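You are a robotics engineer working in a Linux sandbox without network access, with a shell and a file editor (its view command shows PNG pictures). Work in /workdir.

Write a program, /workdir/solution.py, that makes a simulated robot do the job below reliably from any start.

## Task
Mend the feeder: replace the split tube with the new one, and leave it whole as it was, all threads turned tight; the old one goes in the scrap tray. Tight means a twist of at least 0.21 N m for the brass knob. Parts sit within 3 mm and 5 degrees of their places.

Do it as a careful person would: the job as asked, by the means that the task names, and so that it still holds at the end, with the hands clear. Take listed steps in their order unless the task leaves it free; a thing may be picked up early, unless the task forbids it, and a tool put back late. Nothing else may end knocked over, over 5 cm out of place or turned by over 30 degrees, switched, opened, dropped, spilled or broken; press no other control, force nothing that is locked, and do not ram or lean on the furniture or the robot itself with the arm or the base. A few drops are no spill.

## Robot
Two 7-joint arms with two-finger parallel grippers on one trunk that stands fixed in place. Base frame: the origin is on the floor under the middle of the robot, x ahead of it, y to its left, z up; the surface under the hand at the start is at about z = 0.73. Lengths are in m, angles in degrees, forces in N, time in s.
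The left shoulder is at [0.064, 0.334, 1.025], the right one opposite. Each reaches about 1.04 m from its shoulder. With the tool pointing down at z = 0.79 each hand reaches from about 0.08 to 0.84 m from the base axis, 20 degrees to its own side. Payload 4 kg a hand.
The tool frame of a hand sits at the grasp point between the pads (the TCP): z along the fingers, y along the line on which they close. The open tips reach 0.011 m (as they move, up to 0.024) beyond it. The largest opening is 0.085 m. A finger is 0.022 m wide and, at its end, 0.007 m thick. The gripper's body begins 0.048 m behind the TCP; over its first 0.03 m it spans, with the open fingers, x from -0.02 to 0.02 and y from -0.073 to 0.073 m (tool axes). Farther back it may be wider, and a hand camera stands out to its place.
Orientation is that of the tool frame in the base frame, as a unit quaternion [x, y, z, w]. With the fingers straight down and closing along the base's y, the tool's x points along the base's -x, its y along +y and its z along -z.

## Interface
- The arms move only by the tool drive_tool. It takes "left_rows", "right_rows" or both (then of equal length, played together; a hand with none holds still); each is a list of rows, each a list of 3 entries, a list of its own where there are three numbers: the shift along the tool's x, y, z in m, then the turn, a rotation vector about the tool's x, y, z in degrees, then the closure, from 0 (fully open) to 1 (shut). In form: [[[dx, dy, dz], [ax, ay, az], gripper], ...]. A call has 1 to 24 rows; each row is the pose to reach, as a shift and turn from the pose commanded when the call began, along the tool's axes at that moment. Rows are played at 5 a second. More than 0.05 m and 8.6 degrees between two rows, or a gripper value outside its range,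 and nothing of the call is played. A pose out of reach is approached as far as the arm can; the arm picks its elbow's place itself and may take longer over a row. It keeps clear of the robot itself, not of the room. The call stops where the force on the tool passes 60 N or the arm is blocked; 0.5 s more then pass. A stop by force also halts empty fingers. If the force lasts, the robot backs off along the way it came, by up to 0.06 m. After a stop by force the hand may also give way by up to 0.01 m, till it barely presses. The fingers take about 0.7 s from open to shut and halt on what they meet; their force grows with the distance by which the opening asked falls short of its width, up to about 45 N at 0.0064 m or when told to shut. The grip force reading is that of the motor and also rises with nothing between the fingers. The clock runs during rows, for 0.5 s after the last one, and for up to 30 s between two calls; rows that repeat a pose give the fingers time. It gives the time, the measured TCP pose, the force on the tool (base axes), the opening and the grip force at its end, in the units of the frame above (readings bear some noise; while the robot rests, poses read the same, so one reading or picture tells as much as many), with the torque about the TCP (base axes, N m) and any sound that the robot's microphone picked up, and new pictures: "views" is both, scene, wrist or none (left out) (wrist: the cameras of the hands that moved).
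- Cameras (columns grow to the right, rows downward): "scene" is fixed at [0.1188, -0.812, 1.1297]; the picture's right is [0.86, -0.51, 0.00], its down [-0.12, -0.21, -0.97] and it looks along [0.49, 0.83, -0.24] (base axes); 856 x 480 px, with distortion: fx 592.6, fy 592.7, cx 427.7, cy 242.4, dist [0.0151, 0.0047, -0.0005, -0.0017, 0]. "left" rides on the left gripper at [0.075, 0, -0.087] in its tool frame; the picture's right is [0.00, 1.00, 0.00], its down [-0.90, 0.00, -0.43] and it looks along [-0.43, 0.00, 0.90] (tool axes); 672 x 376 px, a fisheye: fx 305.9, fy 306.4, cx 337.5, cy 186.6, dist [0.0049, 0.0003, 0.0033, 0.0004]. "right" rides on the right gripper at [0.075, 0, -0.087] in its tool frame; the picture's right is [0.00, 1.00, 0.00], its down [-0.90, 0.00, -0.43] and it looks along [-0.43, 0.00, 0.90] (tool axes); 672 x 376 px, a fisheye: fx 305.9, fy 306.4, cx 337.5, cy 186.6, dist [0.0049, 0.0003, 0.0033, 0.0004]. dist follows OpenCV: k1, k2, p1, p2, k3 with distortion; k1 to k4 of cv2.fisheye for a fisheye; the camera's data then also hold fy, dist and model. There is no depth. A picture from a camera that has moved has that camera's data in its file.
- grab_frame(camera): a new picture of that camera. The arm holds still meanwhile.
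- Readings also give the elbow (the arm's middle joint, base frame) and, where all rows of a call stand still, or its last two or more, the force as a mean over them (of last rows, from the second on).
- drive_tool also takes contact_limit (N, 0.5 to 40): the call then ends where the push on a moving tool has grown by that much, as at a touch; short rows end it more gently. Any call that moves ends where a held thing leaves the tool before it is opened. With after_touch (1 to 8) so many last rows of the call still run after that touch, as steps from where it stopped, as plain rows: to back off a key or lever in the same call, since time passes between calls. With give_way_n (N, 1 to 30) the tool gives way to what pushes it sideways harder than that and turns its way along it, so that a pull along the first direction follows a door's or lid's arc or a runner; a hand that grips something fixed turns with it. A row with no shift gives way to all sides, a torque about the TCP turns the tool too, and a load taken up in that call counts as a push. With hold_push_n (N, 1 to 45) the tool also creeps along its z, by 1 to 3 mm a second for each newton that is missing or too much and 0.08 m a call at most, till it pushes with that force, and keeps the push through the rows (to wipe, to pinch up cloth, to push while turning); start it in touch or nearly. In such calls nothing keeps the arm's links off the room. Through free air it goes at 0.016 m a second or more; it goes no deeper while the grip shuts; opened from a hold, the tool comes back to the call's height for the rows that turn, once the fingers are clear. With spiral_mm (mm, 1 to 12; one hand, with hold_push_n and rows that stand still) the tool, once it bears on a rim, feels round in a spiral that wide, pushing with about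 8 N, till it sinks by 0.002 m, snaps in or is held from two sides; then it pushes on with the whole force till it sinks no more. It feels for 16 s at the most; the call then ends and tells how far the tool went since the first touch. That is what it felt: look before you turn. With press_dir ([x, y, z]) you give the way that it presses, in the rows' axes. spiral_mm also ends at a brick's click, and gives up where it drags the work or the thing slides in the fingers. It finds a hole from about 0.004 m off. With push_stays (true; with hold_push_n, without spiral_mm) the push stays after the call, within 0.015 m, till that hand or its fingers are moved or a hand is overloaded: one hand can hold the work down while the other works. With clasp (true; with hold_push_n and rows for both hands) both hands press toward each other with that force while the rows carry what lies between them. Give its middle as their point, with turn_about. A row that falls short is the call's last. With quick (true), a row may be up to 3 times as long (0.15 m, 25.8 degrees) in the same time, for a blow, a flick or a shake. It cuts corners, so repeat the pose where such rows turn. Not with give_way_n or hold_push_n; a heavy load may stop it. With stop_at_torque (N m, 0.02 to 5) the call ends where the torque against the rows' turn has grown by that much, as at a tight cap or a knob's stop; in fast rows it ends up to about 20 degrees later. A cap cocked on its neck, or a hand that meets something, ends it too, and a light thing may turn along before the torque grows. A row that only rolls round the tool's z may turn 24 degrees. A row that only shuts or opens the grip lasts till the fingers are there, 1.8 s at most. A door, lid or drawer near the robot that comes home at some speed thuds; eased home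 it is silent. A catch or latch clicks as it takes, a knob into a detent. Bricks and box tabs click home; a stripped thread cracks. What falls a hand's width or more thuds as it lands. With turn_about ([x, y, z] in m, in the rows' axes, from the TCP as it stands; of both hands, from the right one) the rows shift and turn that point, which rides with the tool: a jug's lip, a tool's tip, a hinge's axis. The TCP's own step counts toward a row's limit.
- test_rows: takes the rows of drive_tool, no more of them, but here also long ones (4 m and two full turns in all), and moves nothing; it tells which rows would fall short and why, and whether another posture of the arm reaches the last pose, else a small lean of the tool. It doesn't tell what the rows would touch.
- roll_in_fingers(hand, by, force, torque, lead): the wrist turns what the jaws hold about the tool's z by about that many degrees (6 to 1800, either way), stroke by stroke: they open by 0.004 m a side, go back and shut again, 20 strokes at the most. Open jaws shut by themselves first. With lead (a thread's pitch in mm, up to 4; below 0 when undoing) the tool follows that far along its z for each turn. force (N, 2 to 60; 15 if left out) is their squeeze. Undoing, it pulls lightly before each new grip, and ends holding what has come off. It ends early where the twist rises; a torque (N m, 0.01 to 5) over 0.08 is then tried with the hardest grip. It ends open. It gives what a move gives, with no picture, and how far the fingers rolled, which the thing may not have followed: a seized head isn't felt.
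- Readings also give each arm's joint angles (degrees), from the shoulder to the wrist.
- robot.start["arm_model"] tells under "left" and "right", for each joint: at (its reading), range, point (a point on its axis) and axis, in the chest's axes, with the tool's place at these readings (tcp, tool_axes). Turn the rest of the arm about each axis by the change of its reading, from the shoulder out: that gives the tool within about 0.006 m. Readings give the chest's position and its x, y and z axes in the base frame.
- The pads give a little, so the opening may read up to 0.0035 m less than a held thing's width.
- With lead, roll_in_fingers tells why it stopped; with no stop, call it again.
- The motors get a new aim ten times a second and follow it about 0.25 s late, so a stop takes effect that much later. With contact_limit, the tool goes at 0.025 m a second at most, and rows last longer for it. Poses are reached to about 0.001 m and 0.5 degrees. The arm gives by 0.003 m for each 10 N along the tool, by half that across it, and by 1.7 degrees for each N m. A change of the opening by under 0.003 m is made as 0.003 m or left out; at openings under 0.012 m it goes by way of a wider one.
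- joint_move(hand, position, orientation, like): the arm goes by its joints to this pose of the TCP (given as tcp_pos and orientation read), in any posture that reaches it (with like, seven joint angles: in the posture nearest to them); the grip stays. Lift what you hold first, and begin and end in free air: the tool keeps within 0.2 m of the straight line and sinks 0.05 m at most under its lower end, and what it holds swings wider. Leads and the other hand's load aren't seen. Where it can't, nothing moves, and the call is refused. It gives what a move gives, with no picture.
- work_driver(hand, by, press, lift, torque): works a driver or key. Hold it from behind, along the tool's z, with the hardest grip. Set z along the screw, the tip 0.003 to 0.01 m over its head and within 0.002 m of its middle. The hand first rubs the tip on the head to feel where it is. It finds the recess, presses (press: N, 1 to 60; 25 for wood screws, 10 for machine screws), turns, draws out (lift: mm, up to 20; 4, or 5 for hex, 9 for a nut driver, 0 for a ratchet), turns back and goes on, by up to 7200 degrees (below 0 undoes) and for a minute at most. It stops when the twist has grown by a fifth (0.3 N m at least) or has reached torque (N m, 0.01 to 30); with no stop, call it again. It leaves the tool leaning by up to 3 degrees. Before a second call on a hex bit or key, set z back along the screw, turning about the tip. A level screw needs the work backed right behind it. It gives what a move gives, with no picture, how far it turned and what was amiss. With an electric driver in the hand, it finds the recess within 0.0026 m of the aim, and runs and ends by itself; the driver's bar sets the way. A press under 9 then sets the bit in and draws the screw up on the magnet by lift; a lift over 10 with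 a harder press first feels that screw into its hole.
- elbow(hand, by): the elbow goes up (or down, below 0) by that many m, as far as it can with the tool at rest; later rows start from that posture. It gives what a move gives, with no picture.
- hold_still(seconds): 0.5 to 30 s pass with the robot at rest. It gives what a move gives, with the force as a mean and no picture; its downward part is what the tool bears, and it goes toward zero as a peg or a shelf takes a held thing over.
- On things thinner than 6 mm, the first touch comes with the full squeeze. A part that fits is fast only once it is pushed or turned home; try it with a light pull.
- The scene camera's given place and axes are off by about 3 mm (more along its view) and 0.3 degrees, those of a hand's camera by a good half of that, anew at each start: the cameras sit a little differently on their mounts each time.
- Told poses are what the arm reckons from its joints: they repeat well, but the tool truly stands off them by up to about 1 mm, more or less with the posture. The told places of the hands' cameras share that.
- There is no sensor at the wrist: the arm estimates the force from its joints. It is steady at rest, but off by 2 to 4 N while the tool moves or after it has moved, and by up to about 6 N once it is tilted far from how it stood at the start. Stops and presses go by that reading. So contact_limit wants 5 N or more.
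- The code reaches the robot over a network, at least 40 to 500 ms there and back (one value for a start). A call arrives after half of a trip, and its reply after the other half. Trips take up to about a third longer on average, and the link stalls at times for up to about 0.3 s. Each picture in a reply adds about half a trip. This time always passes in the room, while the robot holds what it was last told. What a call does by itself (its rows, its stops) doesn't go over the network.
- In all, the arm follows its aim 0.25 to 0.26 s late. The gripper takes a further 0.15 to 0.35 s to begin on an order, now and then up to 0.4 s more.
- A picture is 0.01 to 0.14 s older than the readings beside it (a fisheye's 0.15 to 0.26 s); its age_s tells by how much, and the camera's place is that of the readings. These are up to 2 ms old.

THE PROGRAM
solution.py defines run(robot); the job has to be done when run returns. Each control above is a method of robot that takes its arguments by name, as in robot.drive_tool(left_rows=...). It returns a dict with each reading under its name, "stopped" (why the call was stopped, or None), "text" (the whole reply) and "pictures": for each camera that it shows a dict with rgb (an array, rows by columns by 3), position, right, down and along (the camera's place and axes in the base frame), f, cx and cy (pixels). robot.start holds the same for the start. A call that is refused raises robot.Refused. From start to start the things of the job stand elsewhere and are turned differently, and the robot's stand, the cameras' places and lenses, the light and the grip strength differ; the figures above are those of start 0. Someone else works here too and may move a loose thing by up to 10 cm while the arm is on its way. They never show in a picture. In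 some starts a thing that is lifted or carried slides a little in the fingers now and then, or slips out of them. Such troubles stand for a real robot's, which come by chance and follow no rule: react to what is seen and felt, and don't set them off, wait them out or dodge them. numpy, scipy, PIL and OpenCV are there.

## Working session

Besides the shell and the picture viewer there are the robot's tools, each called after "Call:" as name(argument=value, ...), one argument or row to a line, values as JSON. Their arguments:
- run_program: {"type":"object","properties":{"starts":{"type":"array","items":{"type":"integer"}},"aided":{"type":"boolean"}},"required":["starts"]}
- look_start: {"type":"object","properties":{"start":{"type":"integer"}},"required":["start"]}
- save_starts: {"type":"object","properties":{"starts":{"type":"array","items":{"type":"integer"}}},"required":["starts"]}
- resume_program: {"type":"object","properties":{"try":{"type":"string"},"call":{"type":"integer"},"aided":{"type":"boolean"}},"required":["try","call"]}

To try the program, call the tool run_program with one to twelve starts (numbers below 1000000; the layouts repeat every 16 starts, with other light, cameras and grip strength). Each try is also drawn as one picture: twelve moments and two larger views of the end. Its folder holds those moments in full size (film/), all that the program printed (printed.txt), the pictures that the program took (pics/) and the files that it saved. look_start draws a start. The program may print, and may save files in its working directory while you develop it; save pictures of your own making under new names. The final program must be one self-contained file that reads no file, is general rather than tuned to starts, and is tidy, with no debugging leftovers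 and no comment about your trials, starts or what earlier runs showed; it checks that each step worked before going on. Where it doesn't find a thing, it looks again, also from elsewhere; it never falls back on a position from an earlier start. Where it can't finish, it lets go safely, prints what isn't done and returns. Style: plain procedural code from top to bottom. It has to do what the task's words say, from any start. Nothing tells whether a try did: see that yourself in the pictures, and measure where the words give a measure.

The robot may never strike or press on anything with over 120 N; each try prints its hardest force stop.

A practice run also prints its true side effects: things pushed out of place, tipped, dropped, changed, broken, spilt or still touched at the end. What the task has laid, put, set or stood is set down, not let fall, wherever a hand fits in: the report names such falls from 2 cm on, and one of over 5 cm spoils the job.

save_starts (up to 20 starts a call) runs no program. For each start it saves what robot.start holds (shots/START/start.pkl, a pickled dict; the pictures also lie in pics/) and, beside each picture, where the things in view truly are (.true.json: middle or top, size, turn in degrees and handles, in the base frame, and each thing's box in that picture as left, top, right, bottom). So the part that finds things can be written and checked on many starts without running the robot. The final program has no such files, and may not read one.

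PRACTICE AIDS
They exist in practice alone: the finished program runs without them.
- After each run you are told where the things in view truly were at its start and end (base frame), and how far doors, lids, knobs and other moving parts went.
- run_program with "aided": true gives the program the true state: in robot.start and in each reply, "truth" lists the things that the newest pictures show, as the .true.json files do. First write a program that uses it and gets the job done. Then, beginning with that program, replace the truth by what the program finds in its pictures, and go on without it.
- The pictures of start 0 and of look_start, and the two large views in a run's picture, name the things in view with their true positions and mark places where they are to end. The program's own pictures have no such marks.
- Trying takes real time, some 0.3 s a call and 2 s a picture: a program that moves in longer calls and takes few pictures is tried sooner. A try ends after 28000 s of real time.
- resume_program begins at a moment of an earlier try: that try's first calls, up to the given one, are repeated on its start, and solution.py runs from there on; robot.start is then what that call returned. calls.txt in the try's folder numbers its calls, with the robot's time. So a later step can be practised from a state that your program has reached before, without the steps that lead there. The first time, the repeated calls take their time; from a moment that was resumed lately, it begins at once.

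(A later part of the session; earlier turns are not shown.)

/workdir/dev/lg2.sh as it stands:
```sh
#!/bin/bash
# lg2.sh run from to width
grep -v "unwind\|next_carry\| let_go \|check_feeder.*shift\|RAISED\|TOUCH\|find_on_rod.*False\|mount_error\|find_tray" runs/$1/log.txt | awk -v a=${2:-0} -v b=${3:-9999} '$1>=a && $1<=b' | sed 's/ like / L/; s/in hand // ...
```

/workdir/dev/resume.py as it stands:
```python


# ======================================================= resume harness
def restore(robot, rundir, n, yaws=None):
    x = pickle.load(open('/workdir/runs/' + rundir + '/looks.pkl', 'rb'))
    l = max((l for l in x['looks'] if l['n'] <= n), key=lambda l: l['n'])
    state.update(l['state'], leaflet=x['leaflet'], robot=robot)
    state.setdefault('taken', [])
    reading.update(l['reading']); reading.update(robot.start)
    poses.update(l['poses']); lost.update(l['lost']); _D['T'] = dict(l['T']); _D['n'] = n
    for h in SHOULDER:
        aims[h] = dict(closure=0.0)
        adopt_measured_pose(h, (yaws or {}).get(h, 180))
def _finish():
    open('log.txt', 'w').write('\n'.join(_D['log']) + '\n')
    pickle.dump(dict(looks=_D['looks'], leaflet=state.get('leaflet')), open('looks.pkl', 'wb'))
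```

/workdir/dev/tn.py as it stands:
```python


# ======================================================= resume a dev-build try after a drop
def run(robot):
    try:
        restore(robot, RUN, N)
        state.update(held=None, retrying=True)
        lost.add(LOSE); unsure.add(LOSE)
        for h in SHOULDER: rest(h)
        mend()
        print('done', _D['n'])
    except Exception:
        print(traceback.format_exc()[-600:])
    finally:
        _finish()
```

```bash
cd /workdir && bash dev/lg2.sh 068_start311 0 900 170 | grep -v " roof \|test_rows" | head -30; (cat dev/final.py dev/tail.py dev/resume.py dev/tn.py; echo "RUN, N, LOSE = '063_start307', 346, 'split tube'") > solution.py
```

```text
487  719.6 examine knob [0.476, -0.204]
495  731.4   sighting knob 0.661 [0.479, -0.203, 0.744] [0.856, 0.215, -0.469] err [-0.9, 0.1, 0.5] tilt 117
495  731.4 find knob [0.479, -0.203, 0.744] [0.856, 0.215, -0.469] err [-0.9, 0.1, 0.5] tilt 117 astray 
500  739.5 check knob shift 1.9 L0.796 err [-0.7, 2.0, 0.5] tilt 117 astray 
502  742.2 check knob shift 0.4 L0.813 err [-0.4, 1.6, 0.5] tilt 117 astray 
510  752.6 pick knob table False right [0.473, -0.206, 0.771, 218.695, 30.0] later 30 err [0.9, -3.0, -0.1] tilt 117 [20.8, 40.3, 21.3, 136.6, -125.8, 36.2, 156.0] 
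520  766.9 check knob shift 1.0 L0.803 err [-1.9, 2.4, 0.5] tilt 118 astray 
526  773.8 check knob shift 1.4 L0.705 err [-0.6, 2.0, 0.5] tilt 118 astray 
528  776.0 check knob shift 0.6 L0.867 err [-1.0, 1.7, 0.5] tilt 118 astray 
536  785.4 pick knob table False right [0.54, -0.3, 0.772, 183.055, 0.0] later 0 err [-1.0, 1.1, -0.5] tilt 119 [26.9, 48.0, 37.7, 100.2, -39.5, 45.8, 33.4] 
544  796.3 check knob shift 2.0 L0.72 err [-1.4, 2.0, 0.5] tilt 118 astray 
548  800.2 check knob shift 1.2 L0.794 err [-0.3, 1.6, 0.5] tilt 118 astray 
550  802.4 check knob shift 1.3 L0.732 err [1.0, 1.6, 0.5] tilt 118 astray 
558  812.2 pick knob table False right [0.582, -0.298, 0.772, 179.617, 0.0] later 0 err [2.6, 2.0, -0.7] tilt 118 [25.2, 51.3, 37.2, 91.3, -37.8, 50.1, 26.2] 
566  822.9 check knob shift 4.1 L0.796 err [-1.1, 2.2, 0.5] tilt 118 astray 
570  826.8 check knob shift 0.6 L0.811 err [-0.6, 2.2, 0.5] tilt 118 astray 
572  828.9 check knob shift 1.1 L0.862 err [0.5, 1.8, 0.5] tilt 118 astray 
585  845.3 recover the fingers did not close on the knob 
591  850.7 examine knob [0.58, -0.3]
599  861.4   sighting knob 0.813 [0.576, -0.299, 0.745] [-0.635, 0.614, -0.469] err [-0.8, 1.1, 0.5] tilt 118
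599  861.4 find knob [0.576, -0.299, 0.745] [-0.635, 0.614, -0.469] err [-0.8, 1.1, 0.5] tilt 118 astray 
604  867.8 check knob shift 1.2 L0.824 err [0.4, 0.8, 0.5] tilt 118 astray 
606  870.0 check knob shift 0.1 L0.851 err [0.4, 0.9, 0.5] tilt 118 astray 
613  879.8 pick knob table False right [0.577, -0.299, 0.772, 134.399, 0.0] later 0 err [-0.2, -0.2, -0.9] tilt 118 [31.1, 54.9, 48.9, 92.5, -48.7, 55.5, -10.7] 
621  891.7 check knob shift 1.0 L0.797 err [-0.7, 1.6, 0.5] tilt 118 astray 
625  895.1 check knob shift 0.3 L0.802 err [-1.0, 1.8, 0.5] tilt 118 astray 
627  897.1 check knob shift 1.0 L0.864 err [-0.5, 0.9, 0.5] tilt 118 astray 
638  909.8 pick knob table False right [0.576, -0.304, 0.772, 233.672, 28.0] later 0 err [0.8, -1.6, 0.1] tilt 118 [-6.9, 44.7, 7.7, 108.4, -67.3, 33.6, 125.4] 
646  919.9 check knob shift 1.9 L0.748 err [-1.6, 2.1, -0.2] tilt 90 astray 
650  924.2 check knob shift 1.0 L0.761 err [-1.2, 3.0, -0.2] tilt 90 astray 
```

Call:
resume_program(
  try="063_start307",
  call=346,
  aided=true,
)

```text
start 307: the program ran to its end; ended at 1058 s after 327 calls; force stops 0; side effects: none; picture: runs/069_start307/film.png
truly, at the start (base frame, m): feeder dish middle [0.654, 0.028, 0.819], turned -138.0 degrees; new tube middle [0.644, -0.195, 0.78], turned 147.0 degrees; copper roof middle [0.654, 0.028, 0.875], turned -138.0 degrees; brass knob middle [0.654, 0.028, 0.909], turned -138.0 degrees; split tube middle [0.654, 0.028, 0.79], turned -138.0 degrees; feeder scrap top [0.73, 0.25, 0.734], turned -90.0 degrees
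truly, at the end (base frame, m): feeder dish middle [0.654, 0.028, 0.819], turned -138.0 degrees; new tube middle [0.655, 0.028, 0.79], turned 131.0 degrees; copper roof middle [0.655, 0.028, 0.875], turned -132.0 degrees; brass knob middle [0.654, 0.028, 0.909], turned -160.0 degrees; split tube middle [0.734, 0.253, 0.761], turned 89.0 degrees; feeder scrap top [0.73, 0.251, 0.734], turned -90.0 degrees
Trying again: the left hand fell short
Trying again: the left hand fell short
The knob holds a twist of 0.38 N m.
done 673
```

```bash
cd /workdir && ls && ls dev && wc -l dev/final.py && sed -n 1,330p dev/final.py
```

```text
dev
pics
runs
shots
solution.py
start0
aided1.py
aided2.py
aided3.py
cal.pkl
cam.py
col.py
colours.pkl
e1.py
e10.py
e2.py
e3.py
e4.py
e5.py
e6.py
e7.py
e8.py
e9.py
final.py
final_v1.py
final_v2.py
final_v3.py
final_v4.py
final_v5.py
final_v6.py
final_v7.py
ft.py
g1.py
g2.py
g3.py
g3b.py
g4.py
g5.py
g6.py
g7.py
g8.py
g9.py
head3.py
inject.py
kb.py
kb2.py
label.py
lf.py
lf2.py
lf3.py
lg.sh
lg2.sh
lib0.py
lib1.py
mont.py
o1.py
o2.py
pal.py
reg.py
reg2.py
resume.py
stats.py
t1.py
t2.py
t3.py
t4.py
t5.py
tail.py
tail2.py
tm.py
tn.py
top.py
tq.py
tr.py
tu.py
util.py
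va.py
vb.py
vis.py
vt.py
x1.py
x2.py
zoom.py
1390 dev/final.py
"""Mend the bird feeder: take it apart, scrap the split tube and rebuild it round the new one."""
import cv2
import numpy as np
from scipy.optimize import minimize
from scipy.spatial.transform import Rotation

X, Y, UP = np.eye(3)
TABLE = 0.73
TRAVEL = 0.96       # an empty hand clears everything at this height
ARM = 0.727         # farthest way from shoulder to wrist
WRIST = 0.31        # from the wrist to the grasp point
OPEN = 0.085
MEETING = np.array([0.52, 0.0, 1.04])       # where one hand passes a part to the other
SHOULDER = {'left': np.array([0.064, 0.334, 1.025]), 'right': np.array([0.064, -0.334, 1.025])}
SIDE = {'left': 1, 'right': -1}
PITCH = 0.00125     # of the knob's thread
THREAD = 2160       # degrees from tight to free
STROKE = 290        # degrees that the wrist turns in one go
TIGHT = 0.26        # N m: the twist that the job asks for, and what the reading may be off
FIRM = 0.35         # N m: the twist aimed at

# Map of the table, for heights and for colours seen from above.
CELL = 0.004
GRID = np.mgrid[0.16:1.1:CELL, -0.66:0.66:CELL].transpose(1, 2, 0)

# outline: (radius, height over the foot); seat: height of the foot on the feeder;
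# hold: height over the foot where the pads cross the axis; past: how far the tips go beyond that point;
# tilt: lean of the hand with which the part goes over the rod; slack: how far it can slide and still be held.
TUBE = dict(outline=[(0.028, 0.0), (0.028, 0.05), (0.028, 0.1)],
            seat=0.01, hold=0.085, past=0.02, width=0.055, opening=0.08, tilt=40, slack=0.028)
PARTS = {
    'dish': dict(outline=[(0.078, 0.0), (0.08, 0.025)], colours=['dish'], seat=0.0),
    'split tube': dict(TUBE, colours=['grey', 'dark']),
    'new tube': dict(TUBE, colours=['green', 'bore', 'dark']),
    'collar': dict(outline=[(0.02, 0.0), (0.0285, 0.008), (0.0285, 0.022)], colours=['wood', 'copper', 'dark'],
                   seat=0.102, hold=0.019, past=0.008, width=0.056, opening=0.078, tilt=0, slack=0.011),
    'roof': dict(outline=[(0.07, 0.0), (0.07, 0.002), (0.014, 0.028), (0.014, 0.042)], colours=['copper', 'wood'],
                 seat=0.124, hold=0.036, past=0.008, width=0.0275, opening=0.046, tilt=0, slack=0.011),
    'knob': dict(outline=[(0.0148, 0.0), (0.0148, 0.016), (0.0135, 0.019), (0.01, 0.023), (0.005, 0.0263), (0.001, 0.027)],
                 colours=['brass'], seat=0.166, hold=0.011, past=0.008, width=0.029, opening=0.046, tilt=0, slack=0.011),
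}
TOPPLED = {'roof': [55, 145], 'knob': [90, 118]}    # degrees from upright at which these come to lie
BUILD = ['new tube', 'collar', 'roof', 'knob']      # the mended feeder, from the dish up
DISH_SECTION = [(0.08, 0.025), (0.075, 0.025), (0.073, 0.004), (0.025, 0.004), (0.004, 0.035), (0.004, 0.178)]
TRAY_FLOOR, TRAY_RIM = 0.004, 0.035
BAND = 0.068        # height of the pale band on an upright tube

# Colours as (log R/G, log G/B, log G), relative to the table top.
PALETTE = {
    'table': [(-0.02, -0.04, 0.08), (0.02, 0.03, -0.08), (0.08, 0.07, -0.42), (0.11, 0.11, -0.75)],
    'paper': [(-0.1, -0.22, 0.1), (-0.1, -0.25, -0.4)],
    'dark': [(-0.08, -0.2, -1.2), (-0.05, -0.15, -2.0), (0.0, -0.05, -2.8), (0.2, 0.1, -2.3)],
    'dish': [(-0.22, -0.1, -0.75), (-0.33, -0.11, -1.0), (-0.3, -0.08, -1.4), (-0.42, -0.09, -1.8)],
    'green': [(-0.12, 0.3, -0.35), (-0.2, 0.55, -0.65), (-0.27, 0.7, -0.9), (-0.45, 0.75, -1.25), (-0.3, 0.35, -1.4)],
    'bore': [(0.0, 0.18, -0.6), (0.02, 0.25, -1.0), (0.05, 0.25, -1.6)],
    'grey': [(-0.01, -0.06, -0.2), (-0.04, -0.09, -0.4), (-0.03, -0.08, -0.6), (-0.07, -0.11, -0.85), (0.01, 0.0, -0.8), (0.08, 0.0, -1.15), (0.15, 0.05, -1.6)],
    'copper': [(0.2, 0.26, -0.08), (0.31, 0.3, -0.3), (0.42, 0.31, -0.53), (0.52, 0.36, -0.78), (0.61, 0.45, -1.1), (0.72, 0.56, -1.5)],
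    'wood': [(0.18, 0.17, -0.24), (0.24, 0.18, -0.37), (0.29, 0.18, -0.57), (0.33, 0.21, -0.85), (0.4, 0.3, -1.2)],
    'brass': [(-0.03, 0.2, 0.22), (0.04, 0.3, -0.05), (0.1, 0.48, -0.22), (0.23, 0.61, -0.6), (0.33, 0.76, -0.8), (0.4, 0.9, -1.1), (0.17, 0.65, -1.2)],
    'red': [(0.57, -0.05, -0.7), (0.75, -0.09, -1.0), (0.96, -0.03, -1.45), (1.15, 0.03, -1.85)],
}
EDGE_BIAS = np.array([0.001, 0.0, 0.002])      # the fingers' rounded edges look set back by this much
LIKENESS = 0.45     # a part counts as seen where its outline fits at least so well
SURE = 0.6          # and a search ends where it fits so well

# robot; hand: the one at work; held: its part; undone: degrees that the knob is off tight; tray; leaflet;
# drawn: how far the feeder has been shifted; taken: spots that were not free; tried: grasps that failed;
# retrying: a step has just gone wrong; mount: the cameras' places on the hands; white: the table's colour.
state = {}
reading = {}        # the robot's newest readings
aims = {}           # per hand: commanded pose (x, y, z, yaw, tilt), its axes and the closure
poses = {}          # per part: centre and axis
lost = set()        # parts that have to be looked for
unsure = set()      # parts to be lifted and set down anew, as they may not sit properly


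class Trouble(Exception):
    """A step went wrong and can be tried again."""


class Unfinished(Exception):
    """The job cannot be carried on."""


# ---------------------------------------------------------------- shapes

def turned(angle, about):
    return Rotation.from_rotvec(angle * about, degrees=True).as_matrix()


def attitude(yaw, tilt):
    """Tool axes. At yaw 180 the camera is on the far side; tilt swings the fingers toward the camera's side."""
    return turned(yaw, UP) @ np.diag([-1.0, 1.0, -1.0]) @ turned(tilt, Y)


def apart(a, b):
    return np.linalg.norm(np.asarray(a)[..., :2] - np.asarray(b)[..., :2], axis=-1)


def height(part):
    return PARTS[part]['outline'][-1][1]


def radius(part):
    return max(r for r, _ in PARTS[part]['outline'])


def revolved(outline, foot, axis):
    across = np.cross(axis, X if abs(axis[0]) < 0.9 else Y)
    across /= np.linalg.norm(across)
    angles = np.linspace(0, 2 * np.pi, 48, endpoint=False)[:, None]
    ring = np.cos(angles) * across + np.sin(angles) * np.cross(axis, across)
    return np.vstack([foot + z * axis + r * ring for r, z in outline])


def surface(part, centre, axis, grow=0.0):
    outline = [(r + grow, z * (1 + 2 * grow / height(part)) - grow) for r, z in PARTS[part]['outline']]
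    return revolved(outline, centre - axis * height(part) / 2, axis)


def solid(part, centre, axis):
    """Points all over a part."""
    corners = np.array(DISH_SECTION if part == 'dish' else [(0, 0), *PARTS[part]['outline'], (0, height(part))])
    outline = np.vstack([np.linspace(a, b, 2 + int(np.linalg.norm(b - a) / 0.005)) for a, b in zip(corners, corners[1:])])
    return revolved(outline, centre - axis * height(part) / 2, axis)


def resting(part, xy, axis, support=TABLE):
    """Centre of a part that rests on a level support."""
    return np.r_[xy[:2], support - surface(part, np.zeros(3), axis)[:, 2].min()]


def seated(part, xy):
    raised = PITCH * state['undone'] / 360 if part == 'knob' else 0.0
    return resting(part, xy, UP, TABLE + PARTS[part]['seat'] + raised)


def tip_reach(width):
    return 0.0245 - 0.0135 * ((width - 0.012) / 0.073) ** 2


def hand_points(opening):
    """Points all through the fingers, the gripper's body, the camera and the wrist, in tool axes."""
    gap, tip = opening / 2, tip_reach(opening)
    boxes = [((-0.011, gap, tip - 0.04), (0.011, gap + 0.008, tip)),
             ((-0.02, gap, -0.05), (0.02, gap + 0.028, tip - 0.038)),
             ((-0.02, 0.0, -0.09), (0.02, gap + 0.03, -0.05)),
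             ((0.03, 0.0, -0.125), (0.095, 0.025, -0.08)),
             ((-0.052, 0.0, -WRIST), (0.052, 0.045, -0.082))]
    points = [np.stack(np.meshgrid(*[np.linspace(a, b, 2 + int((b - a) / 0.01)) for a, b in zip(*box)]), -1).reshape(-1, 3)
              for box in boxes]
    return np.vstack(points + [half * [1, -1, 1] for half in points])


# ---------------------------------------------------------------- moving

def call(control, **arguments):
    try:
        reply = getattr(state['robot'], control)(**arguments)
    except state['robot'].Refused as refusal:
        raise Trouble(f'{control} was refused: {refusal}') from None
    reading.update(reply)
    return reply


def other_hand(hand):
    return 'left' if hand == 'right' else 'right'


def tcp(hand):
    return np.array(reading[hand + '_tcp_pos'], float)


def tool_axes(hand):
    return Rotation.from_quat(reading[hand + '_orientation']).as_matrix()


def adopt_measured_pose(hand, yaw):
    """Aim at where the hand is. Its yaw lies within half a turn of the one given."""
    axes = tool_axes(hand)
    yaw += (np.degrees(np.arctan2(-axes[0, 1], axes[1, 1])) - yaw + 180) % 360 - 180
    aims[hand].update(pose=np.r_[tcp(hand), yaw, np.degrees(np.arctan2(axes[2, 0], -axes[2, 2]))], axes=axes)


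def rows_along(hand, path, roll=False):
    aim, rows = aims[hand], []
    for pose in path:
        if roll:
            turn = (aim['pose'][3] - pose[3]) * UP
        else:
            turn = Rotation.from_matrix(aim['axes'].T @ attitude(*pose[3:])).as_rotvec(degrees=True)
        rows.append([((pose[:3] - aim['pose'][:3]) @ aim['axes']).tolist(), turn.tolist(), aim['closure']])
    return rows


def grip_is_lost(hand):
    return bool(state['held']) and hand == state['hand'] and abs(reading[hand + '_grip_width'] - PARTS[state['held']['part']]['width']) > 0.008


def move(hand, to=(), z=None, yaw=None, opening=None, step=0.04, roll=False, **options):
    """Go straight to a pose, of which the leading entries are given. Tells whether a stop asked for ended the move."""
    aim = aims[hand]
    goal = np.r_[to, aim['pose'][len(to):]]
    goal[2] = goal[2] if z is None else z
    goal[3] = goal[3] if yaw is None else yaw
    if opening is not None:
        aim['closure'] = 1 - opening / OPEN
    way = goal - aim['pose']
    count = 1 + int(max(np.linalg.norm(way[:3]) / step, np.linalg.norm(way[3:]) / (23 if roll else 8)))
    path = np.linspace(aim['pose'], goal, count + 1)[1:]
    for stretch in np.array_split(path, 1 + count // 20):
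        rows = rows_along(hand, stretch, roll)
        reply = call('drive_tool', **{hand + '_rows': rows}, **options)
        aim.update(pose=stretch[-1], axes=aim['axes'] @ turned(1, np.array(rows[-1][1])))
        stop = reply['stopped'] or ''
        short = 'out of reach' in reply['text']
        if "on the row's line" in stop:
            aim['pose'][2] = tcp(hand)[2]
        elif stop or short or np.linalg.norm(tcp(hand) - stretch[-1][:3]) > 0.007:
            adopt_measured_pose(hand, stretch[:, 3].mean())
        if grip_is_lost(hand):
            raise Trouble(f"the {state['held']['part']} slipped out of the fingers")
        if 'asked' in stop:
            return True
        if stop or short:
            raise Trouble(stop or f'the {hand} hand fell short')
    return False


def lower(hand, z, beyond=0.0, firm=12):
    """Go down gently to a height, or a little beyond it. Tells whether the hand came to bear on something."""
    for limit in (6, firm, firm, firm):
        before = tcp(hand)[2]
        if not move(hand, z=z - beyond, step=0.005, contact_limit=limit):
            return False
        if tcp(hand)[2] < z + 0.003 or (limit > 6 and tcp(hand)[2] > before - 0.003):
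            break
    return True


def settle(hand):
    """Take out what the arm stands off its aim sideways."""
    goal = aims[hand]['pose'].copy()
    for _ in range(3):
        if apart(goal, tcp(hand)) < 0.0004:
            break
        move(hand, goal[:2] + 0.7 * (goal[:2] - tcp(hand)[:2]))
        aims[hand]['pose'] = goal.copy()


def route(hand, pose, high):
    """Up, across and down to a pose."""
    here = aims[hand]['pose']
    return [np.r_[here[:2], max(here[2], high), here[3:]], np.r_[pose[:2], max(pose[2], high), pose[3:]], np.array(pose, float)]


def follow(hand, waypoints, **options):
    for pose in waypoints:
        if np.abs(pose - aims[hand]['pose']).max() > 1e-4:
            move(hand, pose, **options)


def can_follow(hand, waypoints):
    rows_each = 24 // len(waypoints)
    path = np.vstack([np.linspace(a, b, rows_each + 1)[1:] for a, b in zip([aims[hand]['pose']] + waypoints, waypoints)])
    return 'fall short' not in call('test_rows', **{hand + '_rows': rows_along(hand, path)})['text']


def stretch_of_arm(hand, pose):
    return np.linalg.norm(pose[:3] - WRIST * attitude(*pose[3:])[:, 2] - SHOULDER[hand])


def easy_yaw(hand, xy, tilt=0):
    """The yaw in the middle of the wrist's range. A leaning hand is turned aside, out of line with the forearm."""
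    away = xy[:2] - SHOULDER[hand][:2]
    aside = np.clip(200 * (0.8 - np.linalg.norm(away)), 0, 50) if tilt > 10 else 0
    return 180 + np.degrees(np.arctan2(away[1], away[0])) - SIDE[hand] * aside


def rest_pose(hand):
    return np.array([0.55, 0.38 * SIDE[hand], 1.15, 180, 25])


def unwind(hand):
    """Go to the rest pose by the joints, with the elbow up and the wrist in the middle of its range."""
    pose = rest_pose(hand)
    call('joint_move', hand=hand, position=pose[:3].tolist(), like=[0, 15, 0, 70, 0, 70, 0],
         orientation=Rotation.from_matrix(attitude(*pose[3:])).as_quat().tolist())
    adopt_measured_pose(hand, pose[3])


def is_wound_up(hand):
    joints = reading[hand + '_joint angles']
    return joints[1] < 0 or joints[5] < 0 or abs(joints[2]) > 70 or abs(joints[4]) > 70


def rest(hand):
    try:
        follow(hand, route(hand, rest_pose(hand), 1.0), opening=OPEN)
    except Trouble:
        if tcp(hand)[2] < TRAVEL:
            raise
        unwind(hand)
    if is_wound_up(hand):
        unwind(hand)


def work_with(hand):
    """Only one hand is over the work at a time."""
    if hand != state['hand']:
        rest(state['hand'])
        state['hand'] = hand


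def nearer_hand(xy):
    return min(SHOULDER, key=lambda hand: apart(xy, SHOULDER[hand]))


def way_from_shoulders(xy):
    return np.min([apart(xy, shoulder) for shoulder in SHOULDER.values()], axis=0)


def reach_at(z):
    """How far from its shoulder a hand gets at a height, fingers down."""
    return np.sqrt(ARM ** 2 - (z + WRIST - SHOULDER['left'][2]) ** 2)


def hover(xy, z):
    """Bring the nearer hand over a place, fingers down, as far as it reaches."""
    hand = nearer_hand(xy)
```

```bash
cd /workdir && sed -n 330,720p dev/final.py
```

```text
    hand = nearer_hand(xy)
    work_with(hand)
    share = np.clip(way_from_shoulders(xy), 0.28, reach_at(max(z, TRAVEL)) - 0.01) / way_from_shoulders(xy)
    near = SHOULDER[hand][:2] + share * (xy[:2] - SHOULDER[hand][:2])
    follow(hand, route(hand, np.r_[near, max(z, relief_round(near, 0.1) + 0.04), easy_yaw(hand, xy), 0], TRAVEL), opening=OPEN)
    return hand


# ---------------------------------------------------------------- pictures

def project(view, points):
    rays = (np.asarray(points, float) - view['position']) @ view['axes']
    across = np.hypot(rays[..., 0], rays[..., 1]) + 1e-9
    angle = np.arctan2(across, rays[..., 2])
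    bent = angle * np.polyval([*view['dist'][::-1], 1], angle ** 2)
    return rays[..., :2] * (bent / across)[..., None] * view['focal'] + view['middle']


def silhouette(view, points):
    """Outline of points in a picture, in sixteenths of a pixel."""
    return cv2.convexHull(np.int32(np.round(16 * project(view, points))))


def mask_of(view, points):
    return cv2.fillConvexPoly(np.zeros(view['seen'].shape, np.uint8), silhouette(view, points), 1, shift=4)


def sample(image, pixels):
    pixels = np.float32(pixels)
    return cv2.remap(np.float32(image), pixels[..., 0], pixels[..., 1], cv2.INTER_LINEAR)


def from_above(view, image, z):
    """A picture's content laid out on the map, as if all of it were at one height."""
    return sample(image, project(view, np.dstack([GRID, np.full(GRID.shape[:2], z)])))


def lit_colour(colours):
    return np.median(colours[colours[:, 2] > np.percentile(colours[:, 2], 80) - 0.3], axis=0)


def make_view(hand, picture):
    """Sort a hand camera's pixels by colour, leaving out the fingers, what they hold and the other arm."""
    place, axes, width = tcp(hand), tool_axes(hand), reading[hand + '_grip_width']
    rows, columns = np.indices(picture['rgb'].shape[:2])
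    view = dict(position=place + axes @ state['mount'][hand], tcp=place, tool=axes, dist=list(picture['dist']),
                axes=np.column_stack([picture['right'], picture['down'], picture['along']]),
                focal=np.array([picture['f'], picture['fy']]), middle=np.array([picture['cx'], picture['cy']]),
                seen=np.hypot(columns - picture['cx'], rows - picture['cy']) < 1.07 * picture['f'])
    gap, tip = width / 2, tip_reach(width)
    finger = [(y, z) for y in (gap - 0.001, gap + 0.009) for z in (tip + 0.001, tip - 0.04)]
    link = [(gap - 0.001, tip - 0.04), (gap + 0.014, tip - 0.028), (gap + 0.034, tip - 0.043), (0.07, -0.06), (0.004, -0.06)]
    hidden = [np.array([(x, side * y, z) for x in (-half, half) for y, z in section])
              for side in (-1, 1) for section, half in ((finger, 0.0125), (link, 0.02))]
    if state['held'] and hand == state['hand']:
        hidden.append(surface(state['held']['part'], state['held']['centre'], state['held']['axis'], 0.003))
    for points in hidden:
        view['seen'] &= mask_of(view, place + points @ axes.T) == 0
    other = other_hand(hand)
    joints = [tcp(other), tcp(other) - WRIST * tool_axes(other)[:, 2], np.array(reading[other + '_elbow'])]
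    for point in np.linspace(joints[:-1], joints[1:], 8).reshape(-1, 3):
        if (point - view['position']) @ picture['along'] > 0.05:
            view['seen'] &= mask_of(view, revolved([(0.04, -0.05), (0.065, 0), (0.04, 0.05)], point, UP)) == 0

    rgb = np.log(cv2.GaussianBlur(np.float32(picture['rgb']), (0, 0), 0.7) + 8)
    colour = np.dstack([rgb[..., 0] - rgb[..., 1], rgb[..., 1] - rgb[..., 2], rgb[..., 1]])
    table = view['seen'] & (abs(colour[..., 0] - 0.12) < 0.13) & (abs(colour[..., 1] - 0.25) < 0.19) & (abs(columns - picture['cx']) < 250)
    unclipped, glare = table & (picture['rgb'][..., 0] < 245), np.zeros(3, np.float32)
    if unclipped.sum() > 2000:      # an overexposed table looks too pale, and its shadows too warm
        glare[:2] = (lit_colour(colour[table]) - lit_colour(colour[unclipped]))[:2] / 2
        state['white'] = lit_colour(colour[table]) - glare
    colour -= state['white']
    weight = np.float32([1, 1, 0.3]) ** 2
    palette = dict(PALETTE, table=PALETTE['table'] + [PALETTE['table'][0] + glare])
    distance = {name: np.sqrt(np.min([(colour - np.float32(shade)) ** 2 @ weight for shade in shades], axis=0))
                for name, shades in palette.items()}
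    least = np.min(list(distance.values()), axis=0)
    odds = {name: np.exp((least - distance[name]) / 0.025) for name in PALETTE}
    total = sum(odds.values())
    view.update({name: odds[name] / total * view['seen'] for name in PALETTE}, light=np.exp(colour[..., 2]))
    for patch in cv2.findContours(np.uint8(view['red'] > 0.5), cv2.RETR_EXTERNAL, cv2.CHAIN_APPROX_SIMPLE)[0]:
        if cv2.contourArea(patch) > 1000:       # what looks like table within the tray is the split tube in bright light
            within = view['table'] * cv2.fillConvexPoly(np.zeros_like(view['red']), cv2.convexHull(patch), 1)
            view.update(table=view['table'] - within, grey=view['grey'] + within)
    return view


def look(hand):
    return make_view(hand, call('grab_frame', camera=hand)['pictures'][hand])


def mount_error(views):
    """How far a camera sits off its told place, from the outline of the open fingers in its pictures."""
    view, light = views[0], np.minimum(np.max([view['light'] for view in views], axis=0), 0.9)
    corners = np.array([(0.011, 0.0495, 0.005), (0.011, 0.0495, 0.011), (0.011, 0.0425, 0.011),
                        (-0.011, 0.0425, 0.011), (-0.011, 0.0425, -0.02)])
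    edges = np.linspace(corners[:-1], corners[1:], 10, axis=1)[:, 1:-1]

    def contrast(shift, depths):
        total = 0.0
        for side in (-1, 1):
            pixels = project(view, view['tcp'] + (edges * [1, side, 1] - shift) @ view['tool'].T)
            along = pixels[:, -1:] - pixels[:, :1]
            out = side * along[..., ::-1] * [-1, 1] / np.linalg.norm(along, axis=-1, keepdims=True)
            total += sum(np.mean(sample(light, pixels + d * out) - sample(light, pixels - d * out)) for d in depths)
        return total

    shift = max(0.002 * np.mgrid[-3:4, -3:4, -3:4].reshape(3, -1).T, key=lambda s: contrast(s, (2, 5)))
    for depths in ((1, 2, 3, 5), (0.7, 1.5)):
        shift = climb(lambda s: contrast(s, depths), shift, 0.001)
    return shift - EDGE_BIAS


# ---------------------------------------------------------------- fitting a part to pictures

def climb(score, start, step):
    simplex = start + step * np.vstack([np.zeros(len(start)), np.eye(len(start))])
    options = dict(initial_simplex=simplex, xatol=5e-5, fatol=np.inf, maxfev=80 * len(start))
    return minimize(lambda x: -score(x), start, method='Nelder-Mead', options=options).x


def standing_parts():
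    held = state['held'] and state['held']['part']
    return [part for part in PARTS if part not in lost and part != held]


def clues_to(part, views):
    """Per view, the pixels that speak for and against a part, without those that other parts account for."""
    clues = []
    for view in views:
        colours = {name: view[name].copy() for name in PARTS[part]['colours']}
        seen = np.float32(view['seen'])
        for other in set(standing_parts()) - {part, 'dish'}:
            covered = mask_of(view, surface(other, *poses[other], 0.003))
            for name in PARTS[other]['colours']:
                if name in colours or part == 'dish':
                    seen = np.maximum(seen - covered * view[name], 0)
                if name in colours:
                    colours[name] *= 1 - covered
        own = sum(colours.values())
        vote = 1.3 * own - 0.3 * seen - 0.7 * (view['table'] + view['paper'])
        if 'copper' not in colours:     # the outermost pixels of these parts pass for table
            vote = cv2.dilate(vote, cv2.getStructuringElement(cv2.MORPH_CROSS, (3, 3)))
        clues.append(dict(view=view, seen=seen, own=own, main=colours[PARTS[part]['colours'][0]], vote=vote,
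                          pale=view['grey'] + view['table'] + view['paper']))
    return clues


def sum_within(image, outline):
    low = np.maximum(outline.min(axis=(0, 1)) // 16, 0)
    high = np.maximum(outline.max(axis=(0, 1)) // 16 + 2, 0)
    window = image[low[1]:high[1], low[0]:high[0]]
    if window.size == 0:
        return 0.0
    mask = cv2.fillConvexPoly(np.zeros(window.shape, np.uint8), outline - 16 * low, 1, shift=4)
    return float(np.sum(window, where=mask > 0))


def count(part, clues, what, centre, axis, grow=0.0):
    """Sum of one kind of clue over a part's outline. On a tube's rim only pale pixels count, as votes."""
    total, points = 0.0, surface(part, centre, axis, grow)
    for clue in clues:
        view = clue['view']
        total += sum_within(clue[what], silhouette(view, points))
        if 'tube' in part:
            end = centre + axis * height(part) / 2 * np.sign(axis @ (view['position'] - centre))
            for r, sign in ((0.024, 1), (0.028, -1)):
                circle = silhouette(view, revolved([(r, 0)], end, axis))
                total += sign * sum_within(clue[what], circle)
                if what == 'vote':
                    total -= sign * 0.5 * sum_within(clue['pale'], circle)
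    return total


def likeness(part, clues, centre, axis):
    """Near 1 where the part's colours fill its outline and end there."""
    own, own_wide, seen, seen_wide = (count(part, clues, what, centre, axis, grow)
                                      for what in ('own', 'seen') for grow in (0, 0.008))
    return own / (seen + 30) - (own_wide - own) / (seen_wide - seen + 30)


def fit(part, clues, centre, axis, shifts=(X, Y), turns=()):
    """Shift and turn a part till its outline fits best. Gives its centre, its axis and the votes for it."""
    moves = np.array([np.r_[shift, 0, 0, 0] for shift in shifts] + [np.r_[0, 0, 0, 1700 * turn] for turn in turns])

    def moved(amounts):
        change = amounts @ moves
        return centre + change[:3], turned(1, change[3:]) @ axis

    def votes(amounts):
        return count(part, clues, 'vote', *moved(amounts))

    best = climb(votes, climb(votes, np.zeros(len(moves)), 0.005), 0.0015)
    return *moved(best), votes(best)


def turns_open_to(axis):
    return [UP] if abs(axis[2]) < 0.999 else []


def is_borne(part, centre, axis):
    """Tells whether a part could rest so, neither sunk in the table nor floating."""
    points = solid(part, centre, axis)
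    return points[:, 2].min() > TABLE - 0.008 and (points[:, 2] - widened(relief([part]), 0.008)[cells(points)]).min() < 0.012


def best_pose(part, clues, xy):
    """How a part lies: standing, upside down, on its side or, where that fits clearly better, raised or leaning."""
    sides = [turned(heading, UP) @ X for heading in range(0, 360, 45)]
    axes = [UP, -UP] + [turned(lean, side) @ UP for lean in TOPPLED.get(part, [90]) for side in sides]
    upright, *toppled = (fit(part, clues, resting(part, xy, axis), axis, turns=turns_open_to(axis)) for axis in axes)
    level = [upright] + sorted(toppled, key=lambda found: -found[2])[:3]
    best = max(level, key=lambda found: found[2])
    raised = [fit(part, clues, centre, axis, (X, Y, UP), turns_open_to(axis)) for centre, axis, _ in level]
    starts = [found[:2] for found in raised] + [(raised[0][0], turned(18, side) @ UP) for side in sides[::2]]
    leaning = [fit(part, clues, centre, axis, (X, Y, UP), np.linalg.svd([axis])[2][1:]) for centre, axis in starts]
    for freer in (raised, leaning):
        for centre, axis, votes in sorted(freer, key=lambda found: -found[2]):
            if votes > best[2] + 0.03 * abs(best[2]) and is_borne(part, centre, axis):
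                best = centre, axis, votes
    return best[:2]


def band_brightness(views, centre, axis):
    """How much paler a tube is where its band should be than just above and below."""
    steps = np.arange(-0.012, 0.0121, 0.001)
    rings = revolved([(0.028, BAND - 0.05 + step) for step in steps], centre, axis).reshape(len(steps), -1, 3)
    outward = rings[0] - rings[0].mean(axis=0)
    profile, points = np.zeros(len(steps)), 1
    for view in views:
        rays = view['position'] - rings[len(steps) // 2]
        pixels = project(view, rings)
        facing = (np.sum(rays * outward, axis=1) > 0.15 * 0.028 * np.linalg.norm(rays, axis=1)) & (sample(view['seen'], pixels).min(axis=0) > 0.9)
        profile += sample(view['light'], pixels)[:, facing].sum(axis=1)
        points += facing.sum()
    return (profile[6:-6].max() - np.median(profile)) / points


# ---------------------------------------------------------------- where things are

def cells(points):
    index = np.round((np.asarray(points)[..., :2] - GRID[0, 0]) / CELL).astype(int)
    return tuple(np.moveaxis(np.clip(index, 0, np.array(GRID.shape[:2]) - 1), -1, 0))


def depth_in_tray(xy):
    """How far a place lies within the tray's walls."""
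    centre, axes, half = state['tray']
    return (half - abs((xy[..., :2] - centre) @ axes)).min(axis=-1)


def relief_of(parts):
    heights = np.full(GRID.shape[:2], TABLE)
    for part in parts:
        points = solid(part, *poses[part])
        np.maximum.at(heights, cells(points), points[:, 2])
    return heights


def relief(without=()):
    """Height of everything known, over the map."""
    walls = TABLE + TRAY_RIM * (abs(depth_in_tray(GRID)) < 0.005)
    return np.max([state['leaflet'], walls, relief_of(set(standing_parts()) - set(without))], axis=0)


def widened(heights, margin):
    size = 2 * round(margin / CELL) + 1
    return cv2.dilate(heights, cv2.getStructuringElement(cv2.MORPH_ELLIPSE, (size, size)))


def room(without=()):
    """Distance to the nearest thing, over the map."""
    return CELL * cv2.distanceTransform(np.uint8(relief(without) < TABLE + 0.001), cv2.DIST_L2, 5)


def relief_round(xy, distance):
    return relief()[apart(GRID, xy) < distance].max(initial=TABLE)


def whereabouts(part):
    centre, axis = poses[part]
    dish = poses['dish'][0]
    foot = surface(part, centre, axis)[:, 2].min() - TABLE
    if axis[2] > 0.997 and np.linalg.norm(centre - seated(part, dish)) < 0.005:
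        return 'rod'
    if depth_in_tray(centre) > 0:
        return 'tray' if foot < TRAY_FLOOR + 0.008 and depth_in_tray(surface(part, centre, axis)).min() > -0.02 else 'astray'
    return 'table' if axis[2] > 0.999 and foot < 0.004 and apart(centre, dish) > 0.13 else 'astray'


def on_rod():
    """The parts on the feeder's rod, from the dish up."""
    return [part for part in standing_parts() if part != 'dish' and whereabouts(part) == 'rod']


def move_feeder(xy):
    for part in on_rod() + ['dish']:
        poses[part] = seated(part, xy), UP


def widest_of_feeder():
    return 'roof' if 'roof' in on_rod() else 'dish'


def check_feeder(view):
    """Measure the feeder's place anew. Tells how far off it was."""
    part = widest_of_feeder()
    clues = clues_to(part, [view])
    centre, axis, _ = fit(part, clues, *poses[part])
    if likeness(part, clues, centre, axis) < LIKENESS:
        lost.add('dish')
        raise Trouble('the feeder is not where it was')
    error = apart(centre, poses[part][0])
    move_feeder(centre)
    return error


def check(part, view):
    """Measure a part's place anew. Tells how far off it was."""
    before = poses[part][0]
    mounted = whereabouts(part) == 'rod'
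    if mounted:
        check_feeder(view)
    clues = clues_to(part, [view])
    centre, axis, _ = fit(part, clues, *poses[part], turns=turns_open_to(poses[part][1]))
    if likeness(part, clues, centre, axis) < LIKENESS or (mounted and apart(centre, poses[part][0]) > 0.005):
        lost.add(part)
        raise Trouble(f'the {part} is not where it should be')
    if not mounted:
        poses[part] = centre, axis
    return apart(poses[part][0], before)


def notice_changes(views):
    """A part is lost where bare table shows in its place."""
    for part in standing_parts():
        for view in views:
            mask = mask_of(view, surface(part, *poses[part])) > 0
            if mask.sum() > 60 and view['table'][mask].mean() > 0.6:
                lost.add('dish' if whereabouts(part) == 'rod' else part)
    if lost:
        raise Trouble('something has been moved: ' + ', '.join(sorted(lost)))


def likely_places(part, views, z, near, within=np.inf):
    """Places where a patch of the part's colour and size shows, the likeliest first."""
    clues = clues_to(part, views)
    found, seen = (sum(from_above(clue['view'], clue[what], z) for clue in clues) for what in ('main', 'seen'))
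    share = found / np.maximum(seen, 1) * (state['leaflet'] < TABLE + 0.01)
    inner, outer = (2 * int(factor * radius(part) / CELL) + 1 for factor in (0.8, 2.5))
    score = cv2.blur(share, (inner, inner)) - cv2.blur(share, (outer, outer))
    score[(way_from_shoulders(GRID) > 0.9) | (apart(GRID, near) > within)] = 0
    places = []
    while score.max() > 0.12 and len(places) < 3:
        places.append(GRID.reshape(-1, 2)[np.argmax(score / (1 + 3 * apart(GRID, near)))])
        score[apart(GRID, places[-1]) < 2 * radius(part) + 0.03] = 0
    return places


def overviews():
    """Pictures of the whole table, from new places each time."""
    for x, y, tilt in ((0.55, 0.38, 25), (0.42, 0.3, 10), (0.62, 0.1, 25), (0.42, 0.55, 10)):
        views = []
        for hand in SHOULDER:
            work_with(hand)
            follow(hand, route(hand, np.r_[x, y * SIDE[hand], 1.15, 180, tilt], TRAVEL), opening=OPEN)
            views.append(look(hand))
        yield views


def find_feeder():
    part = widest_of_feeder()
    for views in overviews():
        for xy in likely_places(part, views, TABLE + PARTS[part]['seat'] + 0.012, poses['dish'][0]):
            move_feeder(xy)
            try:
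                while check_feeder(look(hover(poses['dish'][0], 0.99))) > 0.01:
                    pass
            except Trouble:
                continue
            lost.discard('dish')
            return
    raise Unfinished('the feeder was not found')


def find_tray():
    """Measure the tray's rim. Gives the view that showed it."""
    for views in overviews():
        for view in sorted(views, key=lambda view: -view['red'].sum()):
            red = np.uint8(from_above(view, view['red'], TABLE + 0.7 * TRAY_RIM) > 0.5)
            patches = cv2.findContours(cv2.morphologyEx(red, cv2.MORPH_OPEN, np.ones((2, 2))), cv2.RETR_EXTERNAL, cv2.CHAIN_APPROX_NONE)[0]
```

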